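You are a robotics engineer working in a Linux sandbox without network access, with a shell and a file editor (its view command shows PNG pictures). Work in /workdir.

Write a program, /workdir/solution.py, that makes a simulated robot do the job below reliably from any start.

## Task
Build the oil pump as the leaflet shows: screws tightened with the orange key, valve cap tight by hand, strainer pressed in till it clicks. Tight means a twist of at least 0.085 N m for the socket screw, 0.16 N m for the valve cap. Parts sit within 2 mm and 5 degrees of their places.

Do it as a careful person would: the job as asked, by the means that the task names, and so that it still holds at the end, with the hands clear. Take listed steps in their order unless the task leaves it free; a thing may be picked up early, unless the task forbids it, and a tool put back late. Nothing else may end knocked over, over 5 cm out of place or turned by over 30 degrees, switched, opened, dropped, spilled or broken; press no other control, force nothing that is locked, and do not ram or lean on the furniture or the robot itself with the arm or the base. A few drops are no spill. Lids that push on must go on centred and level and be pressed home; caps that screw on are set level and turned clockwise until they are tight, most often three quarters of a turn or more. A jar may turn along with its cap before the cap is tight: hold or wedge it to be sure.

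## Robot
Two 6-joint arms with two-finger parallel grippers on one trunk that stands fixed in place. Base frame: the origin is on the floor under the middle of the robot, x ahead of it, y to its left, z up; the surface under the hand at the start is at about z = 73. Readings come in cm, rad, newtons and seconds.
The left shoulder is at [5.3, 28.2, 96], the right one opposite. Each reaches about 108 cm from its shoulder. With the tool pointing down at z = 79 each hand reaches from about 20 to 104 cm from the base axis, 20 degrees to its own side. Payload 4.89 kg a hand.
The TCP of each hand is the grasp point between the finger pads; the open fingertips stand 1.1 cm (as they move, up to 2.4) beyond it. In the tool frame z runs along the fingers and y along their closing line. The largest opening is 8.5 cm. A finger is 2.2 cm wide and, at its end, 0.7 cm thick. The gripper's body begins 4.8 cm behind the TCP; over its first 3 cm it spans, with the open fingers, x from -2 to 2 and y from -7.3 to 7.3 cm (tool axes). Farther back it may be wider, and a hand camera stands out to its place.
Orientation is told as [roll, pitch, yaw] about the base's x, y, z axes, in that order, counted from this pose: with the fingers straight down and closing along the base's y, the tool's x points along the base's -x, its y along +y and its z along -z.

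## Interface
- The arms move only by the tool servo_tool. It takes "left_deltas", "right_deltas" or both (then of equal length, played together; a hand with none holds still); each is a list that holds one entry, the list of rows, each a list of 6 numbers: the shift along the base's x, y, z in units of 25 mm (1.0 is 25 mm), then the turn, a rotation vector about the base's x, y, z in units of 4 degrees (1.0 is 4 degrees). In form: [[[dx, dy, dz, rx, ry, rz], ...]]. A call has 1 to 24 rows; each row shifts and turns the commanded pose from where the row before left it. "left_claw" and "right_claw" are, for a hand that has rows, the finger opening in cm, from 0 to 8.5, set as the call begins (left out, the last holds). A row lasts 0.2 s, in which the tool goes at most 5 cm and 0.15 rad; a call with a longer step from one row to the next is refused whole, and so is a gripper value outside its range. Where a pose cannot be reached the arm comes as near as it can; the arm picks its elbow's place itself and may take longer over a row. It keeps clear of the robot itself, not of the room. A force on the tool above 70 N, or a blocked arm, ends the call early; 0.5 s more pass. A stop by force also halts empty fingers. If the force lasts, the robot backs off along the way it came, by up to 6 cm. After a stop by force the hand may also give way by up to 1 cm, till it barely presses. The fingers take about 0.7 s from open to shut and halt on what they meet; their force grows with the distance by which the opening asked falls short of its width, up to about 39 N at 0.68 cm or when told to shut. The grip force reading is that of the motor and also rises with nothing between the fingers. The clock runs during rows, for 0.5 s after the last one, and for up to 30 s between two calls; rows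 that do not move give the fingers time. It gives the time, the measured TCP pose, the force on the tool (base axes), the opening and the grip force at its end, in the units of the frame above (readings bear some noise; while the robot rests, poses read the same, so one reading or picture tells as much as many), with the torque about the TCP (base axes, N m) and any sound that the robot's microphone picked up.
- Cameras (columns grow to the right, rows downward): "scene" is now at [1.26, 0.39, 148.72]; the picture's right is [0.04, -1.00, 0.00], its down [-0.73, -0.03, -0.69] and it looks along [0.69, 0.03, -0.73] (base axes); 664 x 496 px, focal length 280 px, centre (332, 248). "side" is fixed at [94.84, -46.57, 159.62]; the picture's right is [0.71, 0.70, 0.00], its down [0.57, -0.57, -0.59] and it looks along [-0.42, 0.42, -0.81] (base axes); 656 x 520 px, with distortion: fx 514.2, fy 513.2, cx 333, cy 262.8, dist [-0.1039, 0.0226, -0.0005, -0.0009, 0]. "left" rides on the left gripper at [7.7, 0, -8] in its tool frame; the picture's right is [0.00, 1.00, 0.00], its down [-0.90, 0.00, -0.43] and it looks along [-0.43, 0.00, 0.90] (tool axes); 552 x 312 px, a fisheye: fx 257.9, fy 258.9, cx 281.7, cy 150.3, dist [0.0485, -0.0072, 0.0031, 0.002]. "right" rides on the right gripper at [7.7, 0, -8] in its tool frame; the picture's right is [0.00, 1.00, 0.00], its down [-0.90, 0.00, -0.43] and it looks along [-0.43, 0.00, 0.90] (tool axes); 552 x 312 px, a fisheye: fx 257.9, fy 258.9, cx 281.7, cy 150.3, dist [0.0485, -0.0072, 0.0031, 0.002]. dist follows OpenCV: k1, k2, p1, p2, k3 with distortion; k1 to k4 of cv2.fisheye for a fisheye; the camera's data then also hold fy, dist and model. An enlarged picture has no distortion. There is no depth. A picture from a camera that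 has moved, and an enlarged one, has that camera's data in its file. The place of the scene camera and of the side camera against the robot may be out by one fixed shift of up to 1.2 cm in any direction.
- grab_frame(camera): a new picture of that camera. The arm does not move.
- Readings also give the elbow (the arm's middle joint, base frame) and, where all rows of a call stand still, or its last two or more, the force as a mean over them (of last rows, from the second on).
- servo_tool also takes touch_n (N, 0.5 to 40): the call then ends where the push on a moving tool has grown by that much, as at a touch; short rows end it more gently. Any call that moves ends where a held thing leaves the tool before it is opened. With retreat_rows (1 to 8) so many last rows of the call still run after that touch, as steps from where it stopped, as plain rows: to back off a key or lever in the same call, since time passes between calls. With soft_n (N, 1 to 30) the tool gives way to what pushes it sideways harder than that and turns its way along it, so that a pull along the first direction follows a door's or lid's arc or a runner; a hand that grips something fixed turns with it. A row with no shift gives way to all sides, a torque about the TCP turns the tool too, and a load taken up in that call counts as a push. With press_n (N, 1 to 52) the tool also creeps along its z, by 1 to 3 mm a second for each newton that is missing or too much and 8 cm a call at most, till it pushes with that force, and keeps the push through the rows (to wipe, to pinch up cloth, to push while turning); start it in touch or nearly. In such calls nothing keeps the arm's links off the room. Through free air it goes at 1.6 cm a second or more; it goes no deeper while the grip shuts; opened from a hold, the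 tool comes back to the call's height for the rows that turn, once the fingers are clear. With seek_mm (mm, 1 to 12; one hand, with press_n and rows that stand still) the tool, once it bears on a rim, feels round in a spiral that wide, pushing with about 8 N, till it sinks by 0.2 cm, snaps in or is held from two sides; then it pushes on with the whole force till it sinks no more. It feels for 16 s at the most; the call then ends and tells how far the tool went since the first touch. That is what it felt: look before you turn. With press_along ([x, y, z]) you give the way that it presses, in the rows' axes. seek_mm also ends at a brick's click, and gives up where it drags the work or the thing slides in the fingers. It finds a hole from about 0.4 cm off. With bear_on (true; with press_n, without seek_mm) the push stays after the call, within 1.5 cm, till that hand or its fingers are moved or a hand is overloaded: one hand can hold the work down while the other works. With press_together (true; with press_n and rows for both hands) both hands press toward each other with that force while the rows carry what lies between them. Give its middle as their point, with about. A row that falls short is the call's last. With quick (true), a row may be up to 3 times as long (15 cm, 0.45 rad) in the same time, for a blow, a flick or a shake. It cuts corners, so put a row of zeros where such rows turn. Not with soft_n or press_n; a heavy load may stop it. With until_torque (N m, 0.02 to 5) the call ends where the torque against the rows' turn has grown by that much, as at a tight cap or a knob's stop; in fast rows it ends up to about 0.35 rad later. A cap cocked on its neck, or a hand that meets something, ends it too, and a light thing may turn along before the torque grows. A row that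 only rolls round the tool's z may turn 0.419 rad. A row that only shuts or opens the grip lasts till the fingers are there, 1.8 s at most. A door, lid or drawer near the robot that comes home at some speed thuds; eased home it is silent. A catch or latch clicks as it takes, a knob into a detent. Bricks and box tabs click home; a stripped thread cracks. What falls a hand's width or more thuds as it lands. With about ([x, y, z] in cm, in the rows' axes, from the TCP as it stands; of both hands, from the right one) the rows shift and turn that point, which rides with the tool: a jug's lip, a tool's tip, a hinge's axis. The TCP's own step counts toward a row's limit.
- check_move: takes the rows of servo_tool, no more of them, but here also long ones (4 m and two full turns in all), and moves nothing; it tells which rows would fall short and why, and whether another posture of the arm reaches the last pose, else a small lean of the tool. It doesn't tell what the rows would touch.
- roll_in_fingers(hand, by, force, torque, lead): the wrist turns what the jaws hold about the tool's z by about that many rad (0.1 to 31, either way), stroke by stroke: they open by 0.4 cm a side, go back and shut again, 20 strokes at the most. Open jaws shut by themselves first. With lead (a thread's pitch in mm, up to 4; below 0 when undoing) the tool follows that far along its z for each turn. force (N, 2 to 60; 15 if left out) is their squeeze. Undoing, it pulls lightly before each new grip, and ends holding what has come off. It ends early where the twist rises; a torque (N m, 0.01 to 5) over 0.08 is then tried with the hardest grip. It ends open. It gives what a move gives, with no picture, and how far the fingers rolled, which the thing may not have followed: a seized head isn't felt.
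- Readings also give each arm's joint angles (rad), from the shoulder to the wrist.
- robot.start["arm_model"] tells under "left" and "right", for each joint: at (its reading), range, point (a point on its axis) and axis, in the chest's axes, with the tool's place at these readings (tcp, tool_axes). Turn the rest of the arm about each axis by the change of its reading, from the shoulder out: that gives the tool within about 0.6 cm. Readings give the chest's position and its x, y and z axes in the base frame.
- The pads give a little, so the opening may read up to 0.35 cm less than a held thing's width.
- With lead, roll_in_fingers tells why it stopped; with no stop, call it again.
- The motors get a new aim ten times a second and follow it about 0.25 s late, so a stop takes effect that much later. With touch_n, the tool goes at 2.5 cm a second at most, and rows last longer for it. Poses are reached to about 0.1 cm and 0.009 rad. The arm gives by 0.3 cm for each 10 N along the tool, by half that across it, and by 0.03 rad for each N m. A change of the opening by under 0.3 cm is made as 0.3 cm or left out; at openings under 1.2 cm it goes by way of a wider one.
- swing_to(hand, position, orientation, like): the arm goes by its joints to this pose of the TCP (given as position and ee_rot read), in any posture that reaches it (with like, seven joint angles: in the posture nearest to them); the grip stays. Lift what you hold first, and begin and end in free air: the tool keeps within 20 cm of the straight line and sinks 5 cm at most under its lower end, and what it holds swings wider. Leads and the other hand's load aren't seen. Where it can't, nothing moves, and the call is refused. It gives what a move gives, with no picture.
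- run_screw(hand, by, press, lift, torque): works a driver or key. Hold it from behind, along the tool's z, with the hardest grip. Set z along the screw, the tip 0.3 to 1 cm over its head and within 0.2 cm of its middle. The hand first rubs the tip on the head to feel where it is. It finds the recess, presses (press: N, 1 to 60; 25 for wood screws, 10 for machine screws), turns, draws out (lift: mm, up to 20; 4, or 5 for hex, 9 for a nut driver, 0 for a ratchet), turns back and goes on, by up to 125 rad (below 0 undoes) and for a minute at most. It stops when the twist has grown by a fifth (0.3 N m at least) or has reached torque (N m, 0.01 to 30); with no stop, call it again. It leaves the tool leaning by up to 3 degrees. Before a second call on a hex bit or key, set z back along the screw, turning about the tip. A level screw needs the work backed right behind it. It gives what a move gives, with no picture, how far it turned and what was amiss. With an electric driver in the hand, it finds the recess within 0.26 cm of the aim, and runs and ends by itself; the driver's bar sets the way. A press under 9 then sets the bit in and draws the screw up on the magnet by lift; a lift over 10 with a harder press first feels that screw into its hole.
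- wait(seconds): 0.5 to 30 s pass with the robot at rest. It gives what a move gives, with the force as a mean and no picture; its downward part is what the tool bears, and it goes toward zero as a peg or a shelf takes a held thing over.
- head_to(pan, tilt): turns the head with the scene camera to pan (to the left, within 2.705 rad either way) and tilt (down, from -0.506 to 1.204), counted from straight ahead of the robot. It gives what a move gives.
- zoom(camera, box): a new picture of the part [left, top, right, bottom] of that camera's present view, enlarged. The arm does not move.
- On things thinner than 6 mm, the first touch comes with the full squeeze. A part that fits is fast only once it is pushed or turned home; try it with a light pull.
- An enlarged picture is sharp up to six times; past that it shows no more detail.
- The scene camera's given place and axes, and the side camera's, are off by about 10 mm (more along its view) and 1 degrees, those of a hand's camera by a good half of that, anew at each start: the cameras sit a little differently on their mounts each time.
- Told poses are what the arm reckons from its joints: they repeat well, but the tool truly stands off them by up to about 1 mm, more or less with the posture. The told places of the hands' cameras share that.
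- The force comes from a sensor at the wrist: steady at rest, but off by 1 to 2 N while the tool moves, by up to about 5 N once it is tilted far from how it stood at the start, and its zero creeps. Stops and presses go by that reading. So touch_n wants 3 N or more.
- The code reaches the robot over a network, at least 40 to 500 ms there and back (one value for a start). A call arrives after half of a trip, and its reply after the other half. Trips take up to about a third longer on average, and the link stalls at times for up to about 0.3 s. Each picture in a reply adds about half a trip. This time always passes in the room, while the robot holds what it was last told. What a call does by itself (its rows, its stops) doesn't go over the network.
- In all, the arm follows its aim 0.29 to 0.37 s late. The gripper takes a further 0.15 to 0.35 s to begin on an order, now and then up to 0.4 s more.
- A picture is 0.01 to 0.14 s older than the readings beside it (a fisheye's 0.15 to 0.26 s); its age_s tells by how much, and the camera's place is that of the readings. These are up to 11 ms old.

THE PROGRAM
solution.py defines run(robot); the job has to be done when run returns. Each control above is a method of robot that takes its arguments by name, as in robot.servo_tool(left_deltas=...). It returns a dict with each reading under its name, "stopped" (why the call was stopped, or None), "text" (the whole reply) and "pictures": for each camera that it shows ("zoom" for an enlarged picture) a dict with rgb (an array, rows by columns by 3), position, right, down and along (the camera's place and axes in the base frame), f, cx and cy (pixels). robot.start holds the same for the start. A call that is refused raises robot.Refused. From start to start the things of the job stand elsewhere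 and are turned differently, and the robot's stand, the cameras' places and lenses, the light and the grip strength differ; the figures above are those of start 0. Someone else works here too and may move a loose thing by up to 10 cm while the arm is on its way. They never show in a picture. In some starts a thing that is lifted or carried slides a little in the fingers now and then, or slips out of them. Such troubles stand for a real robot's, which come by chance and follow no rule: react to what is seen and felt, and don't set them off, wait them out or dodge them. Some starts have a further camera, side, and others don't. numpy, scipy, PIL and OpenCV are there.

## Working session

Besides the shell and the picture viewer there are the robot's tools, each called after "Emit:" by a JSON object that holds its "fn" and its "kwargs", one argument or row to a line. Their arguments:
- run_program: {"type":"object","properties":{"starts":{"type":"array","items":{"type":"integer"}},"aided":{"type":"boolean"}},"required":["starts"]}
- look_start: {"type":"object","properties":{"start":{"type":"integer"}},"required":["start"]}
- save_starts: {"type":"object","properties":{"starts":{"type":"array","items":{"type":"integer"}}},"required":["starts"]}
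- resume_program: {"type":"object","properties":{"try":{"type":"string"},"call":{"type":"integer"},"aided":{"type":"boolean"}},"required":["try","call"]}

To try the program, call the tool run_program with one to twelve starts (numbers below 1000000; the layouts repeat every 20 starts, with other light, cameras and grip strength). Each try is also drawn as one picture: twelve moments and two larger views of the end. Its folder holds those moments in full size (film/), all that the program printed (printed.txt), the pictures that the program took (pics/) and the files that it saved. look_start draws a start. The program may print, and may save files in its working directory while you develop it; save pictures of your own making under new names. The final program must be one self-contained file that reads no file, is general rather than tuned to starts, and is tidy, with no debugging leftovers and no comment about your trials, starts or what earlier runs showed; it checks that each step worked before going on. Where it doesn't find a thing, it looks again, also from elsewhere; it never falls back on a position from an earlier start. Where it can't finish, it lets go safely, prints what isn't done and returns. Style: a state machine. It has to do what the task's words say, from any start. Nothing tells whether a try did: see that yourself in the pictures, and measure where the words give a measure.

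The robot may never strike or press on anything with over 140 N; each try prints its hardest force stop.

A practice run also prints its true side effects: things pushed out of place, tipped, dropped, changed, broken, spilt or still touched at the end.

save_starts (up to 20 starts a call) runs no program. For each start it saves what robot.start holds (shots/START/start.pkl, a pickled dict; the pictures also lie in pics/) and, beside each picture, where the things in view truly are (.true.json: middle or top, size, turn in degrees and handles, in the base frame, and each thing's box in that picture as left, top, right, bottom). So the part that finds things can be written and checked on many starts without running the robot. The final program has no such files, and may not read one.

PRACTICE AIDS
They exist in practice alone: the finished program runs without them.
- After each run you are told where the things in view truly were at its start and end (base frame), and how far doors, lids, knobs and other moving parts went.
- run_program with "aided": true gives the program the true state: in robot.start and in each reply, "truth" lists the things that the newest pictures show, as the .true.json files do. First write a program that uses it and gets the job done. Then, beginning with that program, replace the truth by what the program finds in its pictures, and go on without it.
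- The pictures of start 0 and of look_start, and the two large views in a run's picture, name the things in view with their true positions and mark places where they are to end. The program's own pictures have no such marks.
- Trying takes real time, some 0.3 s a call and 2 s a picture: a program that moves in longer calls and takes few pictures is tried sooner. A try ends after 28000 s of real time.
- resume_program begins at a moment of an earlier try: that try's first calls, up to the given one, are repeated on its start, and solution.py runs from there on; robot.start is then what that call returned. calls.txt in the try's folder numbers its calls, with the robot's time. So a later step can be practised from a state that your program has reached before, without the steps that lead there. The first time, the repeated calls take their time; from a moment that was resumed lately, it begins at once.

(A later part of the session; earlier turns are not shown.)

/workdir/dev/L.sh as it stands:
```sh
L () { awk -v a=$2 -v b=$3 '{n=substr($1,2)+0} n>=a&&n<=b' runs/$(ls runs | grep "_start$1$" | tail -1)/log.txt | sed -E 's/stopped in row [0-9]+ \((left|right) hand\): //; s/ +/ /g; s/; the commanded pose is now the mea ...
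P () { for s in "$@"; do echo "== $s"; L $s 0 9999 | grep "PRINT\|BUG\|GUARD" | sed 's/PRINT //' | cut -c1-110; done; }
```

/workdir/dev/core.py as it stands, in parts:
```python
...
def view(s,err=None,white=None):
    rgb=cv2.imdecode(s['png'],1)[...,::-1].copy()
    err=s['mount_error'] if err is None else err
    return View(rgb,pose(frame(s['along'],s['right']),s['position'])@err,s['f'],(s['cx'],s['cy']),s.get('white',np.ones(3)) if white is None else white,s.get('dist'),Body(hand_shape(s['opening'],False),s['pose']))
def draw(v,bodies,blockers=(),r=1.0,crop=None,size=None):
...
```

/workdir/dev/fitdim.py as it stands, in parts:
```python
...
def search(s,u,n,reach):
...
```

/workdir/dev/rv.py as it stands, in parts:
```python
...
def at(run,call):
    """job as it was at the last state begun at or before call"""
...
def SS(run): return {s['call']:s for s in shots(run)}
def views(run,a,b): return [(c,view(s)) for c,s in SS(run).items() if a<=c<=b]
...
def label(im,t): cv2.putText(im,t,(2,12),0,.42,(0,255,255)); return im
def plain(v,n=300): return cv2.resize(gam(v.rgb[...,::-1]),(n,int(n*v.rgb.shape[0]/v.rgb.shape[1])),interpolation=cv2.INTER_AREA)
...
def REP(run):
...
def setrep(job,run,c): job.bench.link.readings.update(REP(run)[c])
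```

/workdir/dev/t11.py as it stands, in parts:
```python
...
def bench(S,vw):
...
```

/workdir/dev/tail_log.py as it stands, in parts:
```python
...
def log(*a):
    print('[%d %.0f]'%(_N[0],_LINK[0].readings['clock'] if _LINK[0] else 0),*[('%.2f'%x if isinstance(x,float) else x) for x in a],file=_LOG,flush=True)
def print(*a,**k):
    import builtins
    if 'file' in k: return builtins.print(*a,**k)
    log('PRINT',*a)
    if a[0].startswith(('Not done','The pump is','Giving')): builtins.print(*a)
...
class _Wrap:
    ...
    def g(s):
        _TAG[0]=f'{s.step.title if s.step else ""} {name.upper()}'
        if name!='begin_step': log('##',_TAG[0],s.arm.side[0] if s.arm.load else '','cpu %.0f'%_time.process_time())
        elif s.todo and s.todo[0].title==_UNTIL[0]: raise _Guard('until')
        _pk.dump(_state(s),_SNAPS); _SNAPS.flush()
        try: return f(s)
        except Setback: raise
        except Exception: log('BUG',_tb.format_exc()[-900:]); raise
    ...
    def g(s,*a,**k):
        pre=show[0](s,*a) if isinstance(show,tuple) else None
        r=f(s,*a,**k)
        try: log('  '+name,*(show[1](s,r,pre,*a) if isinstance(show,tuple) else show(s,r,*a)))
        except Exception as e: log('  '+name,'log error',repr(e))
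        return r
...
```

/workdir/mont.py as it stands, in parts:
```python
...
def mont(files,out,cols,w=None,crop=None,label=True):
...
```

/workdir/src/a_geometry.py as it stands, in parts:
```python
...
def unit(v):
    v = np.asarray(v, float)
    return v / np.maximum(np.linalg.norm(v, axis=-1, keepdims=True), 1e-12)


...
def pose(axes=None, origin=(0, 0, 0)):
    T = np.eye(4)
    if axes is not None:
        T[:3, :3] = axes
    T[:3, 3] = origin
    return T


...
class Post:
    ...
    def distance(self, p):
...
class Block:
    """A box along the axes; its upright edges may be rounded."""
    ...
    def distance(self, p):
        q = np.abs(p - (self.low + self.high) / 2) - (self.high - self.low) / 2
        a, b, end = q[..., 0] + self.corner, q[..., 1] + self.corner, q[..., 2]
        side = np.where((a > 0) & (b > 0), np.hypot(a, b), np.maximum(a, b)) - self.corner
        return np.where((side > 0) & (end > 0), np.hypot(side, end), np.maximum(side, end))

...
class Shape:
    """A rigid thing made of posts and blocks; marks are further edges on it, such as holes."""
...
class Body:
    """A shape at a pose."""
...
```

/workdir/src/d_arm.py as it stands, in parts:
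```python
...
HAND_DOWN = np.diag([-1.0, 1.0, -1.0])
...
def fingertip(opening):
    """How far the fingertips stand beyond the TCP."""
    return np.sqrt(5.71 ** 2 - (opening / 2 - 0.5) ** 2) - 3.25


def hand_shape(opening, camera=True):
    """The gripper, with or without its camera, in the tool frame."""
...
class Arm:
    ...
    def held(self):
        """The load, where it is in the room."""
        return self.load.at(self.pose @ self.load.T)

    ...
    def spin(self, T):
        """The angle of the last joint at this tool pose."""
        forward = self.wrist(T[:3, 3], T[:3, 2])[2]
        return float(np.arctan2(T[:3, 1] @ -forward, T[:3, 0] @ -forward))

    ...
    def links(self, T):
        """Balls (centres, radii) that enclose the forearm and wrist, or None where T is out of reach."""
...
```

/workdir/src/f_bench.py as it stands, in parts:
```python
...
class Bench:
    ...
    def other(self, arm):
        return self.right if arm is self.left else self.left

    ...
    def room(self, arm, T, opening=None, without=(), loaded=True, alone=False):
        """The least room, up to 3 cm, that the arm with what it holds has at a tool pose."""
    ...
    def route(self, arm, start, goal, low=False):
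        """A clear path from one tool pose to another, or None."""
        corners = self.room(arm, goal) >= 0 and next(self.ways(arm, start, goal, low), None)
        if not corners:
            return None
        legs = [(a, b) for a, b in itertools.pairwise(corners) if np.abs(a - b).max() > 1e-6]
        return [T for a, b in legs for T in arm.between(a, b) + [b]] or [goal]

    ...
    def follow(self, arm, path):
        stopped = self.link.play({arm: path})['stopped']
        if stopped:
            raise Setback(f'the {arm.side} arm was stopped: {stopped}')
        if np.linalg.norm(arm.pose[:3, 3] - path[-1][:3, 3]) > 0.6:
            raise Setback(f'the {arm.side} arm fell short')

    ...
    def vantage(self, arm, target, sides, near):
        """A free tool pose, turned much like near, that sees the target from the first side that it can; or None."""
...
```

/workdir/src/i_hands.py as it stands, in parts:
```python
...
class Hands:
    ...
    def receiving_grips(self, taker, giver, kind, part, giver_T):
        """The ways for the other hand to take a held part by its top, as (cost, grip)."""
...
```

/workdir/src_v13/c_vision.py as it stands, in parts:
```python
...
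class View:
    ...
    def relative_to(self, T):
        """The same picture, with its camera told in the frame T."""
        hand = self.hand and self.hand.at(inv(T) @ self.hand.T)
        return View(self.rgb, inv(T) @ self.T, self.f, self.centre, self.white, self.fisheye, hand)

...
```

```bash
cd /workdir; r () { awk -v a=$2 '/^--- /{n=$2} n==a' runs/015_start$1/replies.txt | cut -c1-330 | grep -v "chest\|head pan\|moment\|finger_force\|width"; }; r 25 385; r 25 387; cat runs/015_start25/calls.txt | sed -n '386,390p' | cut -c1-400; cd dev; export OMP_NUM_THREADS=1 OPENBLAS_NUM_THREADS=1; cat > t63.py <<'E'
from rv import *
for run,c in (('015_start25',388),('015_start38',448),('015_start35',298)):
    j=at(run,c-1); giver=j.arm; taker=j.bench.other(giver); bench=j.bench
    setrep(j,run,c-3); kind=j.step.kind
    grip=min(j.hands.receiving_grips(taker,giver,kind,giver.held,giver.pose),key=lambda p:p[0])[1]
    middle, up = giver.held.middle, unit(giver.held.axis - 0.6 * giver.pose[:3, 2])
    posts = [bench.vantage(taker, middle, [up * np.cos(off) + side * np.sin(off) for off in (0.9, 0.7, 0.5)], grip.T) for side in (-giver.pose[:3, 1], giver.pose[:3, 1])]
    print([p[:3,3].round(1) for p in posts],taker.pose[:3,3])
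    path=bench.route(taker,taker.pose,posts[1],True); print(len(path))
    for i in list(range(0,len(path),3))+[len(path)-1]: print(i+1,path[i][:3,3].round(1),path[i][:3,2].round(2),'%.2f'%taker.spin(path[i]),'%.1f'%bench.room(taker,path[i]))
    for k in (c-1,c): setrep(j,run,k); print('   at',k,taker.pose[:3,3],taker.pose[:3,2].round(2),'%.2f'%taker.spin(taker.pose))
E
python3 t63.py
```

```text
--- 385 screw 2 HAND_OVER servo_tool {'right_deltas': 6} 
 clock: 741.5
left_position: [39.99, 9.43, 80.34]
left_ee_rot: [0.002, 0.803, 1.578]
left_wrist_force: [-1.0, 2.4, 0.5]
left_joint angles: [0.052, 0.408, 0.0, 2.532, 3.0, 0.77, 1.655]
left_elbow: [22.79, 40.39, 134.99]
right_position: [46.97, 8.6, 92.74]
right_ee_rot: [0.249, -0.618, 2.873]
right_wrist_force: [0.3, -0.5, 0.0]
right_joint angles: [0.583, 0.759, 0.0, 1.049, 1.196, 1.309, -2.452]
right_elbow: [30.01, -25.29, 126.8]
right joints allow a turn about the tool's z of: [5.411, -0.524]
--- 387 screw 2 HAND_OVER servo_tool {'right_deltas': 24} 
 clock: 746.6
left_position: [39.99, 9.42, 80.34]
left_ee_rot: [0.002, 0.801, 1.578]
left_wrist_force: [-0.8, 2.3, 0.6]
left_joint angles: [0.052, 0.408, 0.0, 2.532, 3.002, 0.771, 1.655]
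left_elbow: [22.79, 40.39, 134.99]
right_position: [35.8, 11.58, 103.42]
right_ee_rot: [-0.068, 0.293, 1.922]
right_wrist_force: [0.8, 0.8, 0.0]
right_joint angles: [0.953, 0.367, 0.0, 1.41, 1.663, 1.85, -0.963]
right_elbow: [14.19, -29.2, 135.7]
right hand out of reach, approached as far as the arm can: row 17 (row 17: the arm would meet the other arm; short by 1.0 cm and 0.122 rad)
right joints allow a turn about the tool's z of: [4.014, -2.094]
386 741.8 s zoom
387 746.6 s servo_tool
388 748.4 s servo_tool
389 750.1 s wait
390 752.3 s servo_tool
[array([46.9,  8.6, 92.7]), array([28.9, 13.3, 94.4])] [46.97  8.6  92.74]
28
1 [47.   8.6 96.3] [-0.61 -0.09 -0.79] 2.45 2.7
4 [ 47.    8.6 103.4] [-0.61 -0.09 -0.79] 2.45 3.0
7 [ 44.1   9.3 103.4] [-0.47 -0.13 -0.87] 2.08 3.0
10 [ 41.3  10.1 103.4] [-0.28 -0.18 -0.94] 1.70 3.0
13 [ 38.4  10.8 103.4] [-0.05 -0.22 -0.97] 1.32 3.0
16 [ 35.6  11.6 103.4] [ 0.18 -0.25 -0.95] 0.94 3.0
19 [ 32.7  12.3 103.4] [ 0.38 -0.27 -0.88] 0.56 3.0
22 [ 29.9  13.1 103.4] [ 0.54 -0.27 -0.79] 0.18 3.0
25 [ 28.9  13.3 100.4] [ 0.58 -0.27 -0.76] 0.06 3.0
28 [28.9 13.3 94.4] [ 0.58 -0.27 -0.76] 0.06 3.0
28 [28.9 13.3 94.4] [ 0.58 -0.27 -0.76] 0.06 3.0
   at 387 [ 35.8   11.58 103.42] [ 0.16 -0.25 -0.96] 0.96
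   at 388 [36.01 11.71 95.2 ] [ 0.18 -0.25 -0.95] 0.96
[array([51.3,  6.8, 91.2]), array([33.5,  7.6, 91.6])] [51.19  6.76 91.2 ]
28
1 [51.2  6.8 94.2] [-0.68 -0.23 -0.69] 1.75 3.0
4 [50.5  6.8 97.9] [-0.64 -0.22 -0.73] 1.62 3.0
7 [48.4  6.9 99.9] [-0.51 -0.17 -0.85] 1.21 3.0
10 [ 46.2   7.  101.9] [-0.34 -0.12 -0.93] 0.81 3.0
13 [ 44.1   7.1 104. ] [-0.17 -0.06 -0.98] 0.40 3.0
16 [ 42.    7.2 106. ] [ 0.  0. -1.] -0.00 3.0
19 [ 39.6   7.3 103.6] [ 0.17 -0.08 -0.98] 0.06 3.0
22 [ 35.9   7.5 100. ] [ 0.44 -0.2  -0.88] 0.15 3.0
25 [33.5  7.6 97.6] [ 0.58 -0.27 -0.77] 0.21 3.0
28 [33.5  7.6 91.6] [ 0.58 -0.27 -0.77] 0.21 2.3
28 [33.5  7.6 91.6] [ 0.58 -0.27 -0.77] 0.21 2.3
   at 447 [ 36.58   7.44 100.78] [ 0.39 -0.18 -0.9 ] 0.13
   at 448 [36.62  7.44 94.78] [ 0.39 -0.18 -0.9 ] 0.13
[array([37.3, -6. , 91.1]), array([55.4, -4.2, 92.7])] [37.28 -6.   91.04]
28
1 [37.3 -6.  94.6] [ 0.67  0.24 -0.7 ] 0.09 3.0
4 [ 37.3  -6.  101.7] [ 0.67  0.24 -0.7 ] 0.09 3.0
7 [ 40.1  -5.7 101.7] [ 0.53  0.26 -0.81] -0.27 3.0
10 [ 43.   -5.4 101.7] [ 0.33  0.27 -0.9 ] -0.62 3.0
13 [ 45.9  -5.2 101.7] [ 0.07  0.27 -0.96] -0.98 3.0
16 [ 48.7  -4.9 101.7] [-0.19  0.25 -0.95] -1.33 3.0
19 [ 51.6  -4.6 101.7] [-0.42  0.22 -0.88] -1.69 3.0
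22 [ 54.5  -4.3 101.7] [-0.59  0.18 -0.79] -2.04 3.0
25 [55.4 -4.2 98.7] [-0.63  0.17 -0.76] -2.16 3.0
28 [55.4 -4.2 92.7] [-0.63  0.17 -0.76] -2.16 3.0
28 [55.4 -4.2 92.7] [-0.63  0.17 -0.76] -2.16 3.0
   at 297 [ 38.49  -5.86 101.7 ] [ 0.62  0.25 -0.75] -0.06
   at 298 [38.5  -5.91 92.68] [ 0.62  0.25 -0.75] -0.06
```

```bash
cd /workdir; for d in runs/01[345]_*; do awk -v d=${d#runs/} '/^--- /{n=$2; t=$3" "$4" "$5} /out of reach|short by/{print d,n,t,$0}' $d/replies.txt; done | sed 's/hand out of reach, approached as far as the arm can//' | cut -c1-190
```

```text
013_start19 415 screw 2 RECOVER right : row 2 (row 2: the arm would meet the robot's body; short by 0.5 cm and 0.0 rad)
013_start19 417 screw 2 RECOVER right : row 1 (row 1: the arm would meet the robot's body; short by 0.5 cm and 0.0 rad)
013_start19 419 screw 2 RECOVER right : row 1 (row 1: the arm would meet the robot's body; short by 0.5 cm and 0.0 rad)
013_start19 421 screw 2 RECOVER right : row 1 (row 1: the arm would meet the robot's body; short by 0.5 cm and 0.0 rad)
013_start19 423 screw 2 RECOVER right : row 1 (row 1: the arm would meet the robot's body; short by 0.5 cm and 0.0 rad)
013_start19 425 screw 2 RECOVER right : row 1 (row 1: the arm would meet the robot's body; short by 0.5 cm and 0.0 rad)
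013_start19 427 screw 2 RECOVER right : row 1 (row 1: the arm would meet the robot's body; short by 0.5 cm and 0.0 rad)
013_start19 432 screw 2 PARK right : row 1 (row 1: the arm would meet the robot's body; short by 0.5 cm and 0.017 rad)
015_start25 387 screw 2 HAND_OVER right : row 17 (row 17: the arm would meet the other arm; short by 1.0 cm and 0.122 rad)
015_start25 398 screw 2 HAND_OVER right : row 17 (row 17: the arm would meet the other arm; short by 1.0 cm and 0.122 rad)
015_start25 409 screw 2 HAND_OVER right : row 17 (row 17: the arm would meet the other arm; short by 1.0 cm and 0.122 rad)
015_start25 440 screw 2 HAND_OVER right : row 17 (row 17: the arm would meet the other arm; short by 0.8 cm and 0.07 rad)
015_start35 297 screw 2 HAND_OVER left : row 6 (row 6: the arm would meet the other arm; short by 0.7 cm and 0.087 rad)
015_start35 352 screw 3 HAND_OVER left : row 6 (row 6: the arm would meet the other arm; short by 0.6 cm and 0.07 rad)
015_start35 360 screw 3 HAND_OVER left : row 6 (row 6: the arm would meet the other arm; short by 0.8 cm and 0.105 rad)
015_start38 447 screw 2 HAND_OVER right : row 22 (row 22: the arm would meet the other arm; short by 1.0 cm and 0.07 rad)
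015_start38 457 screw 2 HAND_OVER right : row 22 (row 22: the arm would meet the other arm; short by 1.2 cm and 0.087 rad)
015_start38 467 screw 2 HAND_OVER right : row 22 (row 22: the arm would meet the other arm; short by 1.2 cm and 0.087 rad)
```

```bash
cd /workdir/dev; export OMP_NUM_THREADS=1 OPENBLAS_NUM_THREADS=1; cat > t64.py <<'E'
from rv import *
def gaps(j):
    a,b=j.bench.arms; la,lb=a.links(a.pose),b.links(b.pose)
    if not(la and lb): return None
    D=np.linalg.norm(la[0][:,None]-lb[0],axis=2)-12; i=np.unravel_index(D.argmin(),D.shape)
    ha,hb=(Body(hand_shape(x.opening),x.pose) for x in (a,b))
    d1=hb.distance(la[0])-6; d2=ha.distance(lb[0])-6
    return D.min(),tuple(map(int,i)),d1.min(),int(d1.argmin()),d2.min(),int(d2.argmin())
for run,c in (('015_start25',387),('015_start25',440),('015_start38',447),('015_start35',297),('015_start35',352)):
    j=at(run,c-1); setrep(j,run,c); print(run,c,np.round(gaps(j)[::2],1),gaps(j)[1::2])
res=[]
for run in ('015_start25','015_start35','015_start38','015_start39','015_start30','015_start24'):
    j=at(run,100)
    for c,d in REP(run).items():
        if 'left_position' in d and 'servo' in d['head']:
            setrep(j,run,c); g=gaps(j)
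            if g: res.append((round(min(g[::2]),1),run[-2:],c,np.round(g[::2],1),g[1::2]))
for r in sorted(res,key=lambda r:r[0])[:14]: print(r)
E
python3 t64.py
```

```text
015_start25 387 [12.2  7.4 22.4] ((1, 14), 13, 13)
015_start25 440 [13.5  7.9 21.8] ((2, 14), 10, 13)
015_start38 447 [13.6  5.8 21.2] ((2, 14), 11, 13)
015_start35 297 [14.4 22.7  7. ] ((14, 2), 7, 10)
015_start35 352 [14.2 22.7  7. ] ((14, 2), 7, 10)
(np.float64(1.6), '39', 744, array([15.3, 22.5,  1.6]), ((13, 14), 13, 14))
(np.float64(2.6), '35', 486, array([14. ,  2.6, 19.8]), ((14, 12), 14, 12))
(np.float64(2.7), '35', 492, array([12.5,  2.7, 18. ]), ((14, 11), 13, 11))
(np.float64(2.9), '25', 24, array([4.3, 9. , 2.9]), ((13, 14), 13, 12))
(np.float64(3.0), '35', 488, array([16.5,  3. , 22.5]), ((14, 12), 14, 12))
(np.float64(3.1), '35', 489, array([17. ,  3.1, 23.1]), ((14, 11), 14, 11))
(np.float64(3.1), '35', 490, array([17. ,  3.1, 23.1]), ((14, 12), 14, 12))
(np.float64(3.1), '35', 491, array([17. ,  3.1, 23.1]), ((14, 11), 14, 12))
(np.float64(3.4), '39', 740, array([17.9, 25.1,  3.4]), ((13, 14), 13, 14))
(np.float64(3.9), '39', 743, array([19.1, 26.5,  3.9]), ((13, 14), 13, 14))
(np.float64(3.9), '24', 434, array([16.2, 22.2,  3.9]), ((10, 14), 12, 14))
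(np.float64(4.0), '25', 401, array([10.9,  4. , 16.8]), ((3, 14), 13, 13))
(np.float64(4.0), '25', 547, array([ 7.8, 11.9,  4. ]), ((13, 14), 13, 10))
(np.float64(4.0), '25', 556, array([ 7.8, 11.9,  4. ]), ((13, 14), 13, 10))
```

```bash
cd /workdir; . dev/L.sh; for s in 25 28 31 24 30 39; do echo "== $s"; W=125 L $s 0 9999 | grep "run_s\|measure \[\|look_at_load\|## key back.*FIT\|tight.*PICK\|left the tool$" | awk '/run_s/||f{f=1} {if(f||/measure/)print}' | awk '/look_at_load/{l=l" "$4; next} {print $0 (l?"  <-"l:""); l=""}' | sed 's/stopped: //; s/the bit has found //; s/\[[-0-9., ]*\] turned/turned/' | awk '/## key back.*FIT/{k++} {print}' | head -24; done
```

```text
== 25
[82 164] measure [0.04 0.02 7.09] [-0.01 -0. -1. ]
[543 1105] measure [ 0.09 -0. 10.02] [-0. 0. -1.]
[551 1171] < run_s r [55.04, 17.2, 89.43] turned: 10.315
[560 1241] < run_s r [54.94, 17.24, 89.22] turned: 14.835  <- 0.03 0.04
[569 1295] < run_s r [55.07, 17.22, 88.48] turned: 6.545 / the twist has grown  <- 0.04 0.03
[578 1362] < run_s r [55.0, 9.71, 89.8] turned: 0.0 / no recess  <- 0.03 0.04
[588 1387] measure [ 0.12 -0.01 10.45] [-0. 0. -1.]
[596 1446] < run_s r [55.02, 9.64, 90.39] turned: 9.268  <- 0.01 0.02
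[608 1478] measure [ 0.17 -0. 10.9 ] [-0. 0. -1.]  <- inf
[616 1538] < run_s r [55.04, 9.61, 90.2] turned: 9.093  <- 0.03 0.03
[625 1595] < run_s r [55.05, 9.68, 89.37] turned: 9.285 / the twist has grown  <- 0.03 0.03
[641 1629] measure [ 0.2 -0. 10.91] [-0.01 0. -1. ]  <- 0.03 inf
[649 1700] < run_s r [59.13, 13.54, 90.64] turned: 7.522  <- 0.03 0.04
[661 1731] measure [-0.06 -0. 11.8 ] [ 0.03 -0. -1. ]  <- inf
[668 1744] ## key back in its post FIT r cpu 153  <- 0.03 0.02
[682 1773] ## screw 3 tight PICK cpu 155
[697 1812] measure [-0.01 -0. 9.98] [ 0.01 -0. -1. ]
[705 1889] < run_s r [59.23, 13.58, 89.19] turned: 14.696  <- 0.03 0.02
[717 1920] measure [ 0.01 -0. 9.95] [ 0.01 0. -1. ]  <- inf
[725 1975] < run_s r [59.19, 13.61, 88.74] turned: 6.51 / the twist has grown  <- 0.04 0.03
[733 1987] ## key back in its post FIT r cpu 165  <- 0.01 0.01
== 28
[494 908] measure [0.02 0. 9.99] [ 0. -0. -1.]
[502 980] < run_s r [67.31, -3.45, 89.43] turned: 7.697
[511 1039] < run_s r [67.33, -3.52, 89.27] turned: 10.507  <- 0.04 0.04
[520 1114] < run_s r [67.4, -3.42, 88.95] turned: 0.0 / no recess  <- 0.04 0.04
[531 1140] measure [ 0.06 -0. 9.96] [ 0. 0. -1.]
[539 1190] < run_s r [67.31, -3.46, 88.47] turned: 9.355 / the twist has grown  <- 0.03 0.02
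[548 1262] < run_s r [67.41, 3.91, 89.31] turned: 0.0 / no recess  <- 0.04 0.04
[558 1287] measure [ 0.09 -0. 9.95] [-0. 0. -1.]
[566 1356] < run_s r [67.88, 4.07, 89.31] turned: 15.097  <- 0.02 0.03
[575 1422] < run_s r [67.88, 4.03, 89.09] turned: 13.509  <- 0.02 0.03
[584 1447] < run_s r [67.79, 4.02, 88.48] turned: 1.379 / the twist has grown  <- 0.04 0.06
[593 1521] < run_s r [63.47, 0.64, 89.39] turned: 7.871  <- 0.05 0.03
[602 1590] < run_s r [63.43, 0.53, 89.15] turned: 14.888  <- 0.03 0.04
[611 1652] < run_s r [63.41, 0.5, 89.09] turned: 2.286  <- 0.03 0.05
[620 1690] < run_s r [63.41, 0.55, 88.47] turned: 3.037 / the twist has grown  <- 0.05 0.05
[629 1704] ## key back in its post FIT r cpu 148  <- 0.04 0.03
== 31
[306 476] measure [-0.04 -0.11 1.98] [ 0.01 0.02 -1. ]
[552 926] measure [-0.02 0. 9.91] [-0. -0. -1.]
[560 1003] < run_s r [67.49, 5.17, 90.04] turned: 13.177
[573 1032] measure [ 0.02 -0. 10.45] [-0. 0. -1.]  <- inf
[581 1094] < run_s r [67.51, 5.16, 89.79] turned: 14.765  <- 0.03 0.02
[590 1131] < run_s r [67.44, 5.19, 89.15] turned: 2.793 / the twist has grown  <- 0.02 0.01
[599 1202] < run_s r [70.42, 12.61, 89.97] turned: 0.0 / no recess  <- 0.03 0.02
[610 1228] measure [ 0.04 -0. 10.47] [-0. 0. -1.]
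[618 1296] < run_s r [69.87, 12.4, 90.24] turned: 13.509  <- 0.02 0.02
[627 1356] < run_s r [69.93, 12.36, 90.52] turned: 8.587  <- 0.05 0.04
[640 1385] measure [-0.02 0.01 11.25] [ 0. -0. -1.]  <- inf
[652 1415] measure [-0.02 0.04 11.29] [ 0. -0.01 -1. ]  <- inf
[659 1426] ## key back in its post FIT r cpu 156  <- 0.04 0.04
[673 1451] ## screw 2 tight PICK cpu 158
[685 1481] < servo r [51.09, 5.03, 100.94] [-1.2, 1.3, -1.0] heard: thud / the held thing left the tool
[685 1481] PRINT screw 2 tight: the right arm was the held thing left the tool
[706 1504] ## screw 2 tight PICK cpu 163
[741 1582] measure [ 0.14 -0. 9.76] [-0. 0. -1.]
[749 1638] < run_s r [69.9, 12.41, 88.4] turned: 6.388 / the twist has grown  <- 0.03 0.02
[758 1703] < run_s r [64.77, 9.99, 89.71] turned: 8.936  <- 0.04 0.03
[771 1732] measure [ 0.18 -0.03 10.15] [-0.01 0.01 -1. ]  <- inf
[779 1799] < run_s r [64.66, 10.08, 89.54] turned: 14.591  <- 0.03 0.01
[788 1858] < run_s r [64.74, 10.0, 89.43] turned: 0.89  <- 0.01 0.02
[798 1879] measure [ 0.09 -0.05 10.46] [ 0.01 0.01 -1. ]
== 24
[254 404] measure [ 0.18 -0.01 2.06] [-0.01 0.02 -1. ]
[481 816] measure [-0.01 -0. 3.68] [-0.01 -0. -1. ]
[516 877] measure [ 0.13 -0. 9.9 ] [ 0. 0. -1.]
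[524 956] < run_s r [66.46, 9.74, 89.6] turned: 12.636
[537 984] measure [ 0.08 0.01 10.14] [ 0.01 -0. -1. ]  <- inf
[545 1058] < run_s r [66.4, 9.76, 90.44] turned: 11.24  <- 0.02 0.06
[558 1086] measure [-0.18 0.02 12.06] [ 0.03 -0. -1. ]  <- inf
[565 1096] ## key back in its post FIT r cpu 137  <- 0.05 0.05
[578 1120] ## screw 1 tight PICK cpu 138
[593 1153] measure [0.18 0. 9.94] [-0. -0. -1.]
[601 1221] < run_s r [66.48, 9.63, 89.14] turned: 0.716  <- 0.07 0.07
[613 1250] measure [0.2 0. 9.89] [-0. -0. -1.]
[621 1272] < run_s r [66.54, 9.64, 88.45] turned: 0.89 / the twist has grown  <- 0.05 0.04
[630 1343] < run_s r [59.08, 8.29, 88.94] turned: 0.0 / no recess  <- 0.04 0.06
[642 1369] measure [ 0.21 -0. 9.94] [-0.01 0. -1. ]
[650 1438] < run_s r [59.02, 8.14, 89.26] turned: 14.923  <- 0.05 0.05
[659 1510] < run_s r [58.96, 8.28, 89.44] turned: 13.16  <- 0.06 0.05
[672 1538] measure [ 0.21 -0.01 10.27] [ 0. 0. -1.]  <- inf
[680 1560] < run_s r [58.99, 8.22, 88.83] turned: 0.593 / the twist has grown  <- 0.06 0.06
[689 1632] < run_s r [63.49, 4.88, 89.76] turned: 14.416  <- 0.04 0.05
[698 1697] < run_s r [63.53, 4.97, 89.41] turned: 13.736  <- 0.07 0.03
[711 1725] measure [ 0.11 -0.01 10.66] [ 0.01 0. -1. ]  <- inf
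[719 1762] < run_s r [63.51, 4.96, 89.16] turned: 2.426 / the twist has grown  <- 0.05 0.04
[727 1770] ## key back in its post FIT r cpu 166  <- 0.08 0.04
== 30
[568 1008] measure [0.02 0. 9.92] [ 0. -0. -1.]
[580 1035] measure [0. 0.01 9.91] [ 0. -0. -1.]
[588 1102] < run_s r [55.81, 7.98, 89.75] turned: 9.809
[601 1131] measure [-0.04 0. 10.21] [ 0.01 -0. -1. ]  <- inf
[609 1195] < run_s r [55.88, 7.86, 89.51] turned: 14.713  <- 0.02 0.01
[618 1245] < run_s r [55.83, 7.87, 88.77] turned: 6.737 / the twist has grown  <- 0.03 0.02
[627 1311] < run_s r [52.95, 0.81, 89.77] turned: 1.92  <- 0.01 0.02
[634 1331] < servo r [40.24, 1.73, 92.2] [1.1, 0.1, 0.3] heard: thud / the held thing left the tool
[634 1331] PRINT screw 2 tight: the right arm was the held thing left the tool
[656 1358] ## screw 2 tight PICK cpu 209
[687 1438] < servo r [40.2, 1.74, 91.82] [0.4, -0.8, -0.4] heard: thud / the held thing left the tool
[687 1438] PRINT screw 2 tight: the right arm was the held thing left the tool
[708 1465] ## screw 2 tight PICK cpu 222
[743 1546] measure [-0.04 -0. 9.85] [ 0.01 0. -1. ]
[755 1573] measure [-0.03 -0.01 10.24] [ 0.01 0. -1. ]  <- inf
[763 1640] < run_s r [53.08, 0.73, 89.7] turned: 10.647  <- 0.01 0.01
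[772 1703] < run_s r [53.07, 0.85, 89.87] turned: 8.727  <- 0.01 0.03
[781 1754] < run_s r [53.05, 0.77, 89.15] turned: 7.173 / the twist has grown  <- 0.02 0.02
[790 1824] < run_s r [58.31, 2.78, 90.08] turned: 14.539  <- 0.02 0.02
[806 1856] measure [-0.15 -0. 10.59] [ 0.01 0. -1. ]  <- 0.04 inf
[814 1916] < run_s r [58.32, 2.81, 90.36] turned: 8.901  <- 0.01 0.01
[827 1945] measure [ 0.04 -0.02 11.93] [-0.02 0. -1. ]  <- inf
[834 1958] ## key back in its post FIT r cpu 248  <- 0.03 0.03
[854 1991] ## screw 3 tight PICK cpu 251
== 39
[480 996] measure [-0.03 0. 9.96] [ 0. -0. -1.]
[488 1074] < run_s r [56.94, -10.0, 89.33] turned: 15.254
[497 1147] < run_s r [56.98, -9.95, 89.18] turned: 14.731  <- 0.06 0.03
[506 1188] < run_s r [56.98, -9.96, 88.47] turned: 2.182 / the twist has grown  <- 0.07 0.05
[515 1264] < run_s r [63.81, -12.8, 89.4] turned: 7.871  <- 0.04 0.06
[524 1331] < run_s r [64.02, -12.8, 89.16] turned: 14.765  <- 0.04 0.06
[533 1385] < run_s r [63.94, -12.85, 88.46] turned: 7.4 / the twist has grown  <- 0.08 0.07
[542 1459] < run_s r [62.25, -7.71, 88.93] turned: 0.0 / no recess  <- 0.07 0.06
[546 1471] < servo r [43.89, -3.55, 92.16] [0.0, -0.3, 0.2] heard: thud / the held thing left the tool
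[546 1471] PRINT screw 3 tight: the right arm was the held thing left the tool
[567 1504] ## screw 3 tight PICK cpu 139
[604 1605] measure [-0.04 0. 9.88] [-0. -0. -1.]
[612 1675] < run_s r [62.05, -7.6, 89.61] turned: 8.919  <- 0.05 0.06
[625 1708] measure [-0.03 -0.01 10.11] [-0. 0. -1.]  <- inf
[633 1772] < run_s r [62.03, -7.52, 89.83] turned: 8.587  <- 0.02 0.01
[642 1839] < run_s r [62.0, -7.59, 89.43] turned: 7.208 / the twist has grown  <- 0.01 0.01
[655 1874] measure [-0.14 0. 10.8 ] [ 0.01 0. -1. ]  <- inf
[656 1882] < servo r [65.52, -38.51, 93.49] [-0.3, 0.2, -0.1] heard: thud, thud / the held thing left the tool
[656 1882] PRINT key back in its post: the right arm was the held thing left the tool
[760 2086] < servo l [40.28, -2.13, 85.68] [0.5, 0.9, -1.2] the held thing left the tool
[760 2086] PRINT key back in its post: the left arm was the held thing left the tool
[814 2196] ## key back in its post FIT r cpu 187  <- 0.02 0.03
```

```bash
cd /workdir; cat > dev/drops.py <<'E'
import re,glob,sys,numpy as np
for f in sorted(glob.glob('/workdir/runs/01[3-9]_*/log.txt')):
    tag=''; pend=None
    for l in open(f):
        m=re.search(r'## (.*?) ([A-Z_]+)',l)
        if m: tag=m[1]+' '+m[2]
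        m=re.search(r'^\[(\d+).*< \w+ +(\w).*?(\[[-\d., ]+\]).*left the tool',l)
        if m:
            if pend: print(pend[0],'?')
            pend=(f'{f.split("/")[3]} {m[1]} {tag} {m[2]} {m[3]}',np.array(eval(m[3])))
        m=re.search(r'examine (.*?) \d+ (\d\.\d+) \[([-\d. ]+)\]',l)
        if m and pend and float(m[2])>0.68:
            p=np.array(m[3].split(),float); print(pend[0],'->',m[1],p.round(0),'d',(p-pend[1])[:2].round(0)); pend=None
    if pend: print(pend[0],'?')
E
python3 dev/drops.py | sed 's/_start/:/; s/key back in its post/stow/' | cut -c1-125
```

```text
013:14 95 short gear PICK l [64.15, 14.64, 82.17] -> short gear [64. 15. 75.] d [ 0. -0.]
013:14 426 screw 3 HAND_OVER r [50.87, -19.61, 84.51] -> screw [ 49. -18.  73.] d [-1.  2.]
013:14 498 screw 1 tight MEASURE r [67.89, -21.97, 92.68] -> key [ 72. -17.  75.] d [4. 5.]
013:14 547 screw 1 tight MEASURE l [44.23, 2.12, 101.6] -> key [60. -5. 78.] d [16. -7.]
013:14 666 screw 2 tight FIT l [73.5, 2.23, 91.85] -> key [73. 30. 75.] d [-0. 27.]
013:14 857 valve cap PICK l [83.05, 29.87, 79.12] -> cap [85. 30. 74.] d [2. 0.]
013:14 992 valve cap MEASURE l [44.25, 2.02, 85.68] -> cap [47.  4. 75.] d [3. 2.]
013:14 1041 valve cap HAND_OVER l [45.73, 5.76, 84.98] -> cap [47.  2. 74.] d [ 1. -4.]
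013:15 127 pin 1 OFFER r [68.88, -10.16, 86.15] -> pin [ 77. -41.  74.] d [  8. -31.]
013:15 263 screw 1 HAND_OVER r [50.49, -23.18, 84.69] -> screw [ 61. -37.  74.] d [ 10. -14.]
013:15 394 screw 3 PICK r [47.09, -28.13, 75.95] -> screw [ 46. -29.  73.] d [-1. -1.]
013:15 466 screw 1 tight OFFER r [59.14, 1.47, 93.9] ?
013:18 127 pin 1 PICK r [63.92, -12.6, 80.67] -> pin [ 53. -35.  74.] d [-11. -23.]
013:18 484 screw 2 tight MEASURE r [39.98, 1.75, 92.92] -> key [44.  3. 74.] d [4. 1.]
013:5 128 pin 1 OFFER r [56.64, 6.61, 86.22] -> pin [ 50. -27.  74.] d [ -6. -33.]
013:5 362 screw 3 PICK r [58.81, -18.56, 78.52] -> screw [ 59. -18.  74.] d [0. 0.]
013:5 410 screw 3 HAND_OVER r [39.85, -8.34, 84.45] -> screw [ 40. -13.  73.] d [-0. -5.]
013:5 630 screw 3 tight MEASURE r [49.72, 10.53, 95.14] -> key [25. -1. 74.] d [-25. -11.]
013:5 774 plunger PICK l [55.88, 25.14, 81.42] -> plunger [56. 25. 75.] d [ 0. -0.]
013:8 246 screw 1 PICK r [49.5, -18.14, 75.92] -> screw [ 50. -20.  73.] d [ 0. -1.]
014:14 254 screw 1 OFFER l [51.21, 2.99, 85.51] -> screw [ 72. -29.  74.] d [ 21. -32.]
014:14 396 screw 2 FIT r [73.8, 2.29, 81.94] -> screw [ 70. -26.  74.] d [ -4. -28.]
014:14 521 screw 1 tight MEASURE r [71.51, -25.62, 91.85] -> key [ 64. -30.  75.] d [-7. -5.]
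014:14 733 stow MEASURE l [44.26, 2.08, 94.05] -> key [42. -0. 74.] d [-2. -2.]
014:14 848 stow MEASURE l [44.23, 2.09, 91.97] -> key [ 59. -22.  74.] d [ 15. -24.]
014:15 664 stow OFFER r [62.75, -20.71, 92.88] -> key [ 73. -35.  75.] d [ 10. -14.]
014:15 691 stow PICK r [73.08, -34.62, 78.23] -> key [ 75. -38.  75.] d [ 2. -4.]
014:15 757 stow MEASURE l [44.99, -0.73, 97.83] -> key [45.  5. 74.] d [-0.  6.]
014:15 923 stow PICK r [78.2, -40.8, 76.5] -> key [ 46. -26.  74.] d [-32.  15.]
014:15 944 stow PICK r [47.28, -25.76, 81.17] -> key [ 44. -24.  73.] d [-3.  2.]
014:15 1030 stow MEASURE l [44.91, -0.74, 91.96] -> key [41. -5. 74.] d [-4. -5.]
014:15 1125 stow MEASURE l [44.96, -0.81, 91.92] ?
015:23 410 screw 2 FIND_BASE l [61.78, 7.77, 90.38] -> screw [ 69. -21.  74.] d [  7. -28.]
015:23 710 screw 1 tight MEASURE r [74.1, -27.88, 91.86] -> key [ 77. -31.  79.] d [ 3. -3.]
015:23 777 screw 1 tight MEASURE r [46.49, 0.01, 91.88] -> key [ 43. -11.  75.] d [ -3. -11.]
015:23 864 screw 1 tight MEASURE r [45.87, -0.05, 101.23] -> key [ 49. -11.  78.] d [  3. -11.]
015:23 1004 screw 2 tight MEASURE r [45.84, 0.04, 101.01] -> key [39.  1. 74.] d [-7.  1.]
015:23 1325 screw 2 tight MEASURE r [51.5, 0.21, 91.87] -> key [45. -0. 77.] d [-6. -0.]
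015:23 1381 screw 2 tight MEASURE r [45.94, 0.03, 100.83] -> key [ 35. -17.  74.] d [-11. -17.]
015:24 198 cover PICK r [59.53, -9.59, 81.46] -> cover [60. -9. 75.] d [0. 0.]
015:24 255 cover OFFER r [46.61, 4.69, 84.37] -> cover [45.  4. 74.] d [-2. -1.]
015:24 748 plunger HAND_OVER l [68.76, 37.48, 84.74] -> plunger [72. 51. 74.] d [ 4. 13.]
015:25 197 cover PICK r [70.65, -8.14, 81.74] -> cover [72. -8. 75.] d [ 1. -0.]
015:28 393 screw 3 HAND_OVER r [46.88, -2.98, 80.37] -> screw [48.  1. 73.] d [1. 4.]
015:30 101 short gear OFFER l [55.53, 20.02, 87.46] -> short gear [55. 25. 76.] d [-0.  5.]
015:30 349 screw 2 OFFER l [47.68, 2.06, 85.91] -> screw [ 62. -22.  74.] d [ 14. -24.]
015:30 634 screw 2 tight MEASURE r [40.24, 1.73, 92.2] -> key [38.  8. 74.] d [-2.  7.]
015:30 687 screw 2 tight MEASURE r [40.2, 1.74, 91.82] -> key [40.  0. 74.] d [-0. -2.]
015:30 1060 strainer OFFER l [66.12, 25.79, 87.4] -> strainer [71. 32. 75.] d [5. 7.]
015:31 208 pin 1 OFFER r [71.24, -10.14, 86.15] -> pin [67. -8. 75.] d [-4.  3.]
015:31 685 screw 2 tight MEASURE r [51.09, 5.03, 100.94] -> key [48.  7. 74.] d [-3.  2.]
015:35 461 screw 1 tight MEASURE r [44.97, -0.94, 101.48] -> key [ 38. -18.  74.] d [ -7. -17.]
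015:35 551 screw 1 tight MEASURE r [50.89, 0.02, 91.9] -> key [46. -2. 74.] d [-5. -2.]
015:35 787 screw 3 tight MEASURE r [45.04, -0.74, 100.84] -> key [34. -2. 74.] d [-11.  -1.]
015:35 851 screw 3 tight MEASURE r [45.04, -0.7, 100.96] ?
015:38 302 cover OFFER r [73.88, -17.54, 84.93] -> cover [ 75. -19.  75.] d [ 1. -1.]
015:38 600 screw 1 tight PICK r [70.22, -29.09, 88.56] -> key [ 70. -29.  79.] d [ 0. -0.]
015:39 546 screw 3 tight MEASURE r [43.89, -3.55, 92.16] -> key [33. -3. 75.] d [-11.   1.]
015:39 656 stow OFFER r [65.52, -38.51, 93.49] -> key [ 79. -55.  74.] d [ 13. -16.]
015:39 760 stow HAND_OVER l [40.28, -2.13, 85.68] -> key [34. -3. 78.] d [-6. -1.]
```

```bash
cd /workdir; . dev/L.sh; W=150 L 23 1381 1442 | grep -v "< servo.*touch$"; python3 - <<'E'
import re,glob,numpy as np
D=[]
for f in sorted(glob.glob('/workdir/runs/01[3-9]_*/log.txt')):
    d=[]; tag=''
    for l in open(f):
        if '##' in l: tag=l
        m=re.search(r'sight_load (\d\.\d+) \[([-\d. ]+)\] \d+deg (\d\.\d+) \[([-\d. ]+)\]',l)
        if m and 'tight' in tag and min(float(m[1]),float(m[3]))>0.7: d.append((np.array(m[2].split(),float)-np.array(m[4].split(),float))[0]/2)
    if d: print(f.split('/')[3],len(d),'%.2f sd %.2f'%(np.mean(d),np.std(d)),end=' | ')
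E
cd dev; export OMP_NUM_THREADS=1 OPENBLAS_NUM_THREADS=1; cat > t59.py <<'E'
from rv import *
run=sys.argv[1]
vs=views(run,int(sys.argv[2]),int(sys.argv[3]))
mont([label(plain(v,330),str(c)) for c,v in vs[:15]],'/workdir/v/a.png',5)
E
python3 t59.py 015_start23 1400 1421
```

```text
[1381 3940] < servo r [45.94, 0.03, 100.83] [-0.6, 0.8, -0.1] heard: thud / the held thing left the tool
[1381 3940] PRINT screw 2 tight: the right arm was stopped: the held thing left the tool
[1381 3940] PRINT Giving up: the right arm was stopped: the held thing left the tool
[1381 3940] ## key back in its post RECOVER r cpu 405
[1382 3942] < wait r [45.94, 0.03, 100.83] [-0.6, 0.6, -0.2] heard: thud
[1383 3944] ## key back in its post FIND cpu 405
[1396 3956] spot key ['0.95', '0.93']
[1404 3974] examine key 35 0.86 [ 35.27 -16.56 73.8 ] ax[0.26 0.97 0. ] 18
[1404 3974] ## key back in its post PICK cpu 411
[1404 3974] choose_grip left FLANK w 0.54 open 1.74 lean 0 worth 1.61
[1412 3998] close_on left 0.56 T [-5.71 0. 1.76] [ 1. -0. -0.]
[1413 4001] ## key back in its post HAND_OVER l cpu 412
[1421 4023] sight_load 0.03 [-0.6 0.08 0.75] 8deg
[1421 4023] PRINT key back in its post: the part cannot be made out in the hand
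[1421 4023] ## key back in its post RECOVER l cpu 417
[1422 4028] ## key back in its post HAND_OVER l cpu 417
[1430 4045] sight_load 0.04 [-0.58 -0.09 -1.03] 4deg
[1430 4045] PRINT key back in its post: the part cannot be made out in the hand
[1430 4045] ## key back in its post RECOVER l cpu 424
[1431 4052] ## key back in its post HAND_OVER l cpu 424
[1439 4068] sight_load 0.07 [-0.47 -0.07 -0.42] 1deg
[1439 4068] PRINT key back in its post: the part cannot be made out in the hand
[1439 4068] ## key back in its post RECOVER l cpu 431
[1440 4075] ## key back in its post LAY_DOWN l cpu 431
[1442 4084] PRINT key back in its post: the left arm fell short
[1442 4084] ## key back in its post RECOVER l cpu 431
014_start14 2 0.06 sd 0.01 | 014_start15 6 0.01 sd 0.02 | 014_start21 1 -0.07 sd 0.00 | 014_start26 11 -0.00 sd 0.02 | 014_start57 1 0.01 sd 0.00 | 015_start23 22 0.06 sd 0.02 | 015_start24 8 -0.00 sd 0.01 | 015_start25 7 0.09 sd 0.01 | 015_start28 3 0.04 sd 0.01 | 015_start30 9 0.14 sd 0.02 | 015_start31 7 0.02 sd 0.03 | 015_start34 19 -0.02 sd 0.02 | 015_start35 10 -0.05 sd 0.02 | 015_start38 2 0.01 sd 0.01 | 015_start39 3 0.04 sd 0.01 | 
```

View /workdir/v/a.png

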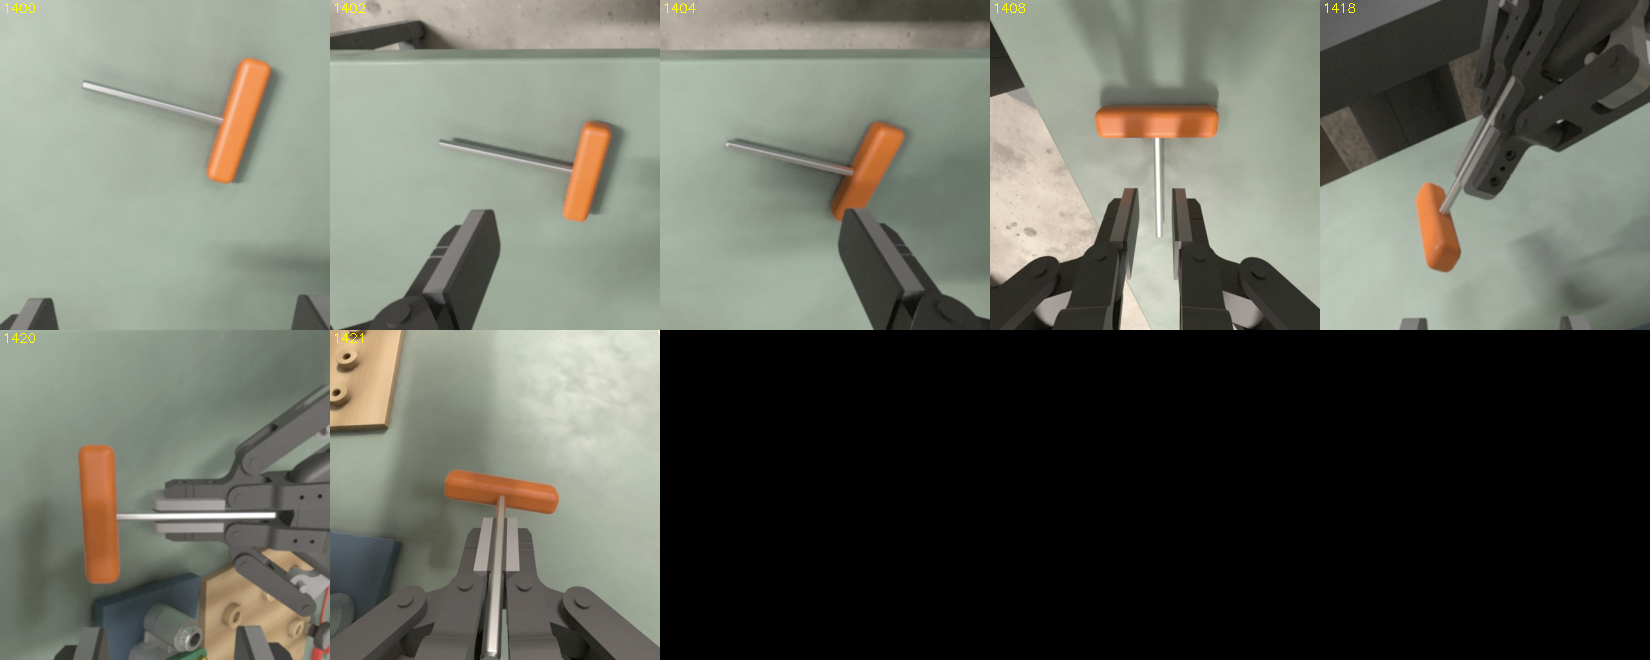

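```bash
cd /workdir/dev; export OMP_NUM_THREADS=1 OPENBLAS_NUM_THREADS=1; sed -n 1,118p ../src/c_vision.py | sed -n '52,118p'; cat > t65.py <<'E'
from rv import *
def measures(run):
    S=SS(run); out=[]
    cs=[c for c,s in S.items() if s['tag'].endswith('MEASURE') and 'tight' in s['tag'] and s['side']=='left' and s['load'] is None]
    return [(a,b) for a,b in zip(cs,cs[1:]) if b-a<5]
def holder_pose(s):
    r=s['readings']; return pose(Rotation.from_euler('xyz',r['right_ee_rot']).as_matrix()@HAND_DOWN,r['right_position']),r['right_width']
def pads(opening):
    half,tip=opening/2,fingertip(opening)
    return Body(Shape([Block((-1.1,1.1),sorted((s*half,s*(half+0.72))),(tip-3.75,tip)) for s in (-1,1)]),pose())
if __name__=='__main__':
    ims=[]
    for run in ('015_start30','015_start35'):
        a,b=measures(run)[0]
        for c in (a,b):
            s=SS(run)[c]; T,w=holder_pose(s); v=view(s).relative_to(T)
            ims.append(draw(v,[pads(w)],crop=1.6,size=450))
    mont(ims,'/workdir/v/a.png',4)
E
python3 t65.py
```

```text
        """A mask of the pixels that the bodies cover."""
        mask = np.zeros(self.rgb.shape[:2], np.uint8)
        for body in bodies:
            for solid in body.shape.solids:
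                points = apply(body.T, solid.surface(0.3 * np.linalg.norm(solid.high - solid.low)))
                points = points[apply(inv(self.T), points)[:, 2] > 1]
                if len(points) > 2:
                    corners = np.clip(self.project(points), -4000, 4000).round().astype(np.int32)
                    cv2.fillConvexPoly(mask, cv2.convexHull(corners), 1)
        return mask

    def corrected(self, error):
        """The same picture, with its camera moved by error in the camera's own frame."""
        view = copy.copy(self)
        view.T = self.T @ error
        return view

    def relative_to(self, T):
        """The same picture, with its camera told in the frame T."""
        hand = self.hand and self.hand.at(inv(T) @ self.hand.T)
        return View(self.rgb, inv(T) @ self.T, self.f, self.centre, self.white, self.fisheye, hand)

    def project(self, points):
        c = apply(inv(self.T), points)
        if self.fisheye is None:
            flat = c[..., :2] / np.maximum(c[..., 2:], 1e-3)
        else:
            off = np.maximum(np.hypot(c[..., 0], c[..., 1]), 1e-9)
            a = np.arctan2(off, c[..., 2])
            flat = c[..., :2] * (a * np.polyval([*self.fisheye[::-1], 1], a * a) / off)[..., None]
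        return flat * self.f + self.centre - 0.5

    def within(self, pixels, border=2):
        height, width = self.rgb.shape[:2]
        return ((pixels >= border) & (pixels < (width - 1 - border, height - 1 - border))).all(-1)

    def shows(self, points, blockers=()):
        """Which points lie in the picture with nothing in front of them."""
        seen = self.within(self.project(points))
        for body in [*blockers, *filter(None, [self.hand])]:
            if seen.any():
                seen[seen] = ~body.hides(points[seen], self.eye, 0.03)
        return seen

    def sample(self, image, pixels):
        pixels = np.clip(pixels, -9, 9999).astype(np.float32)
        return cv2.remap(image, pixels[..., 0], pixels[..., 1], cv2.INTER_LINEAR, borderMode=cv2.BORDER_REPLICATE)

    def outline(self, body, blockers=()):
        """The body's visible edge points and tangents, in its own frame."""
        points, tangents = body.shape.outline(apply(inv(body.T), self.eye))
        seen = self.shows(apply(body.T, points), blockers)
        return points[seen], tangents[seen]

    def edge_offsets(self, points, tangents, reach):
        """For edge points of a model: how far (cm) the nearest edge of the picture lies across each.

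        Returns the offsets, a weight for each, and the directions in space that they are measured along.
        """
        rays = points - self.eye
        across = unit(np.cross(tangents, rays))
        pixels = self.project(points)
        along = unit(self.project(points + 0.01 * tangents) - pixels)
        normal = along[:, ::-1] * (1, -1)
        scale = ((self.project(points + 0.01 * across) - pixels) * normal).sum(1) / 0.01
        span = int(np.clip(reach * np.median(np.abs(scale)), 2.5, 60)) + 3
        steps = np.arange(-span, span + 1)
```

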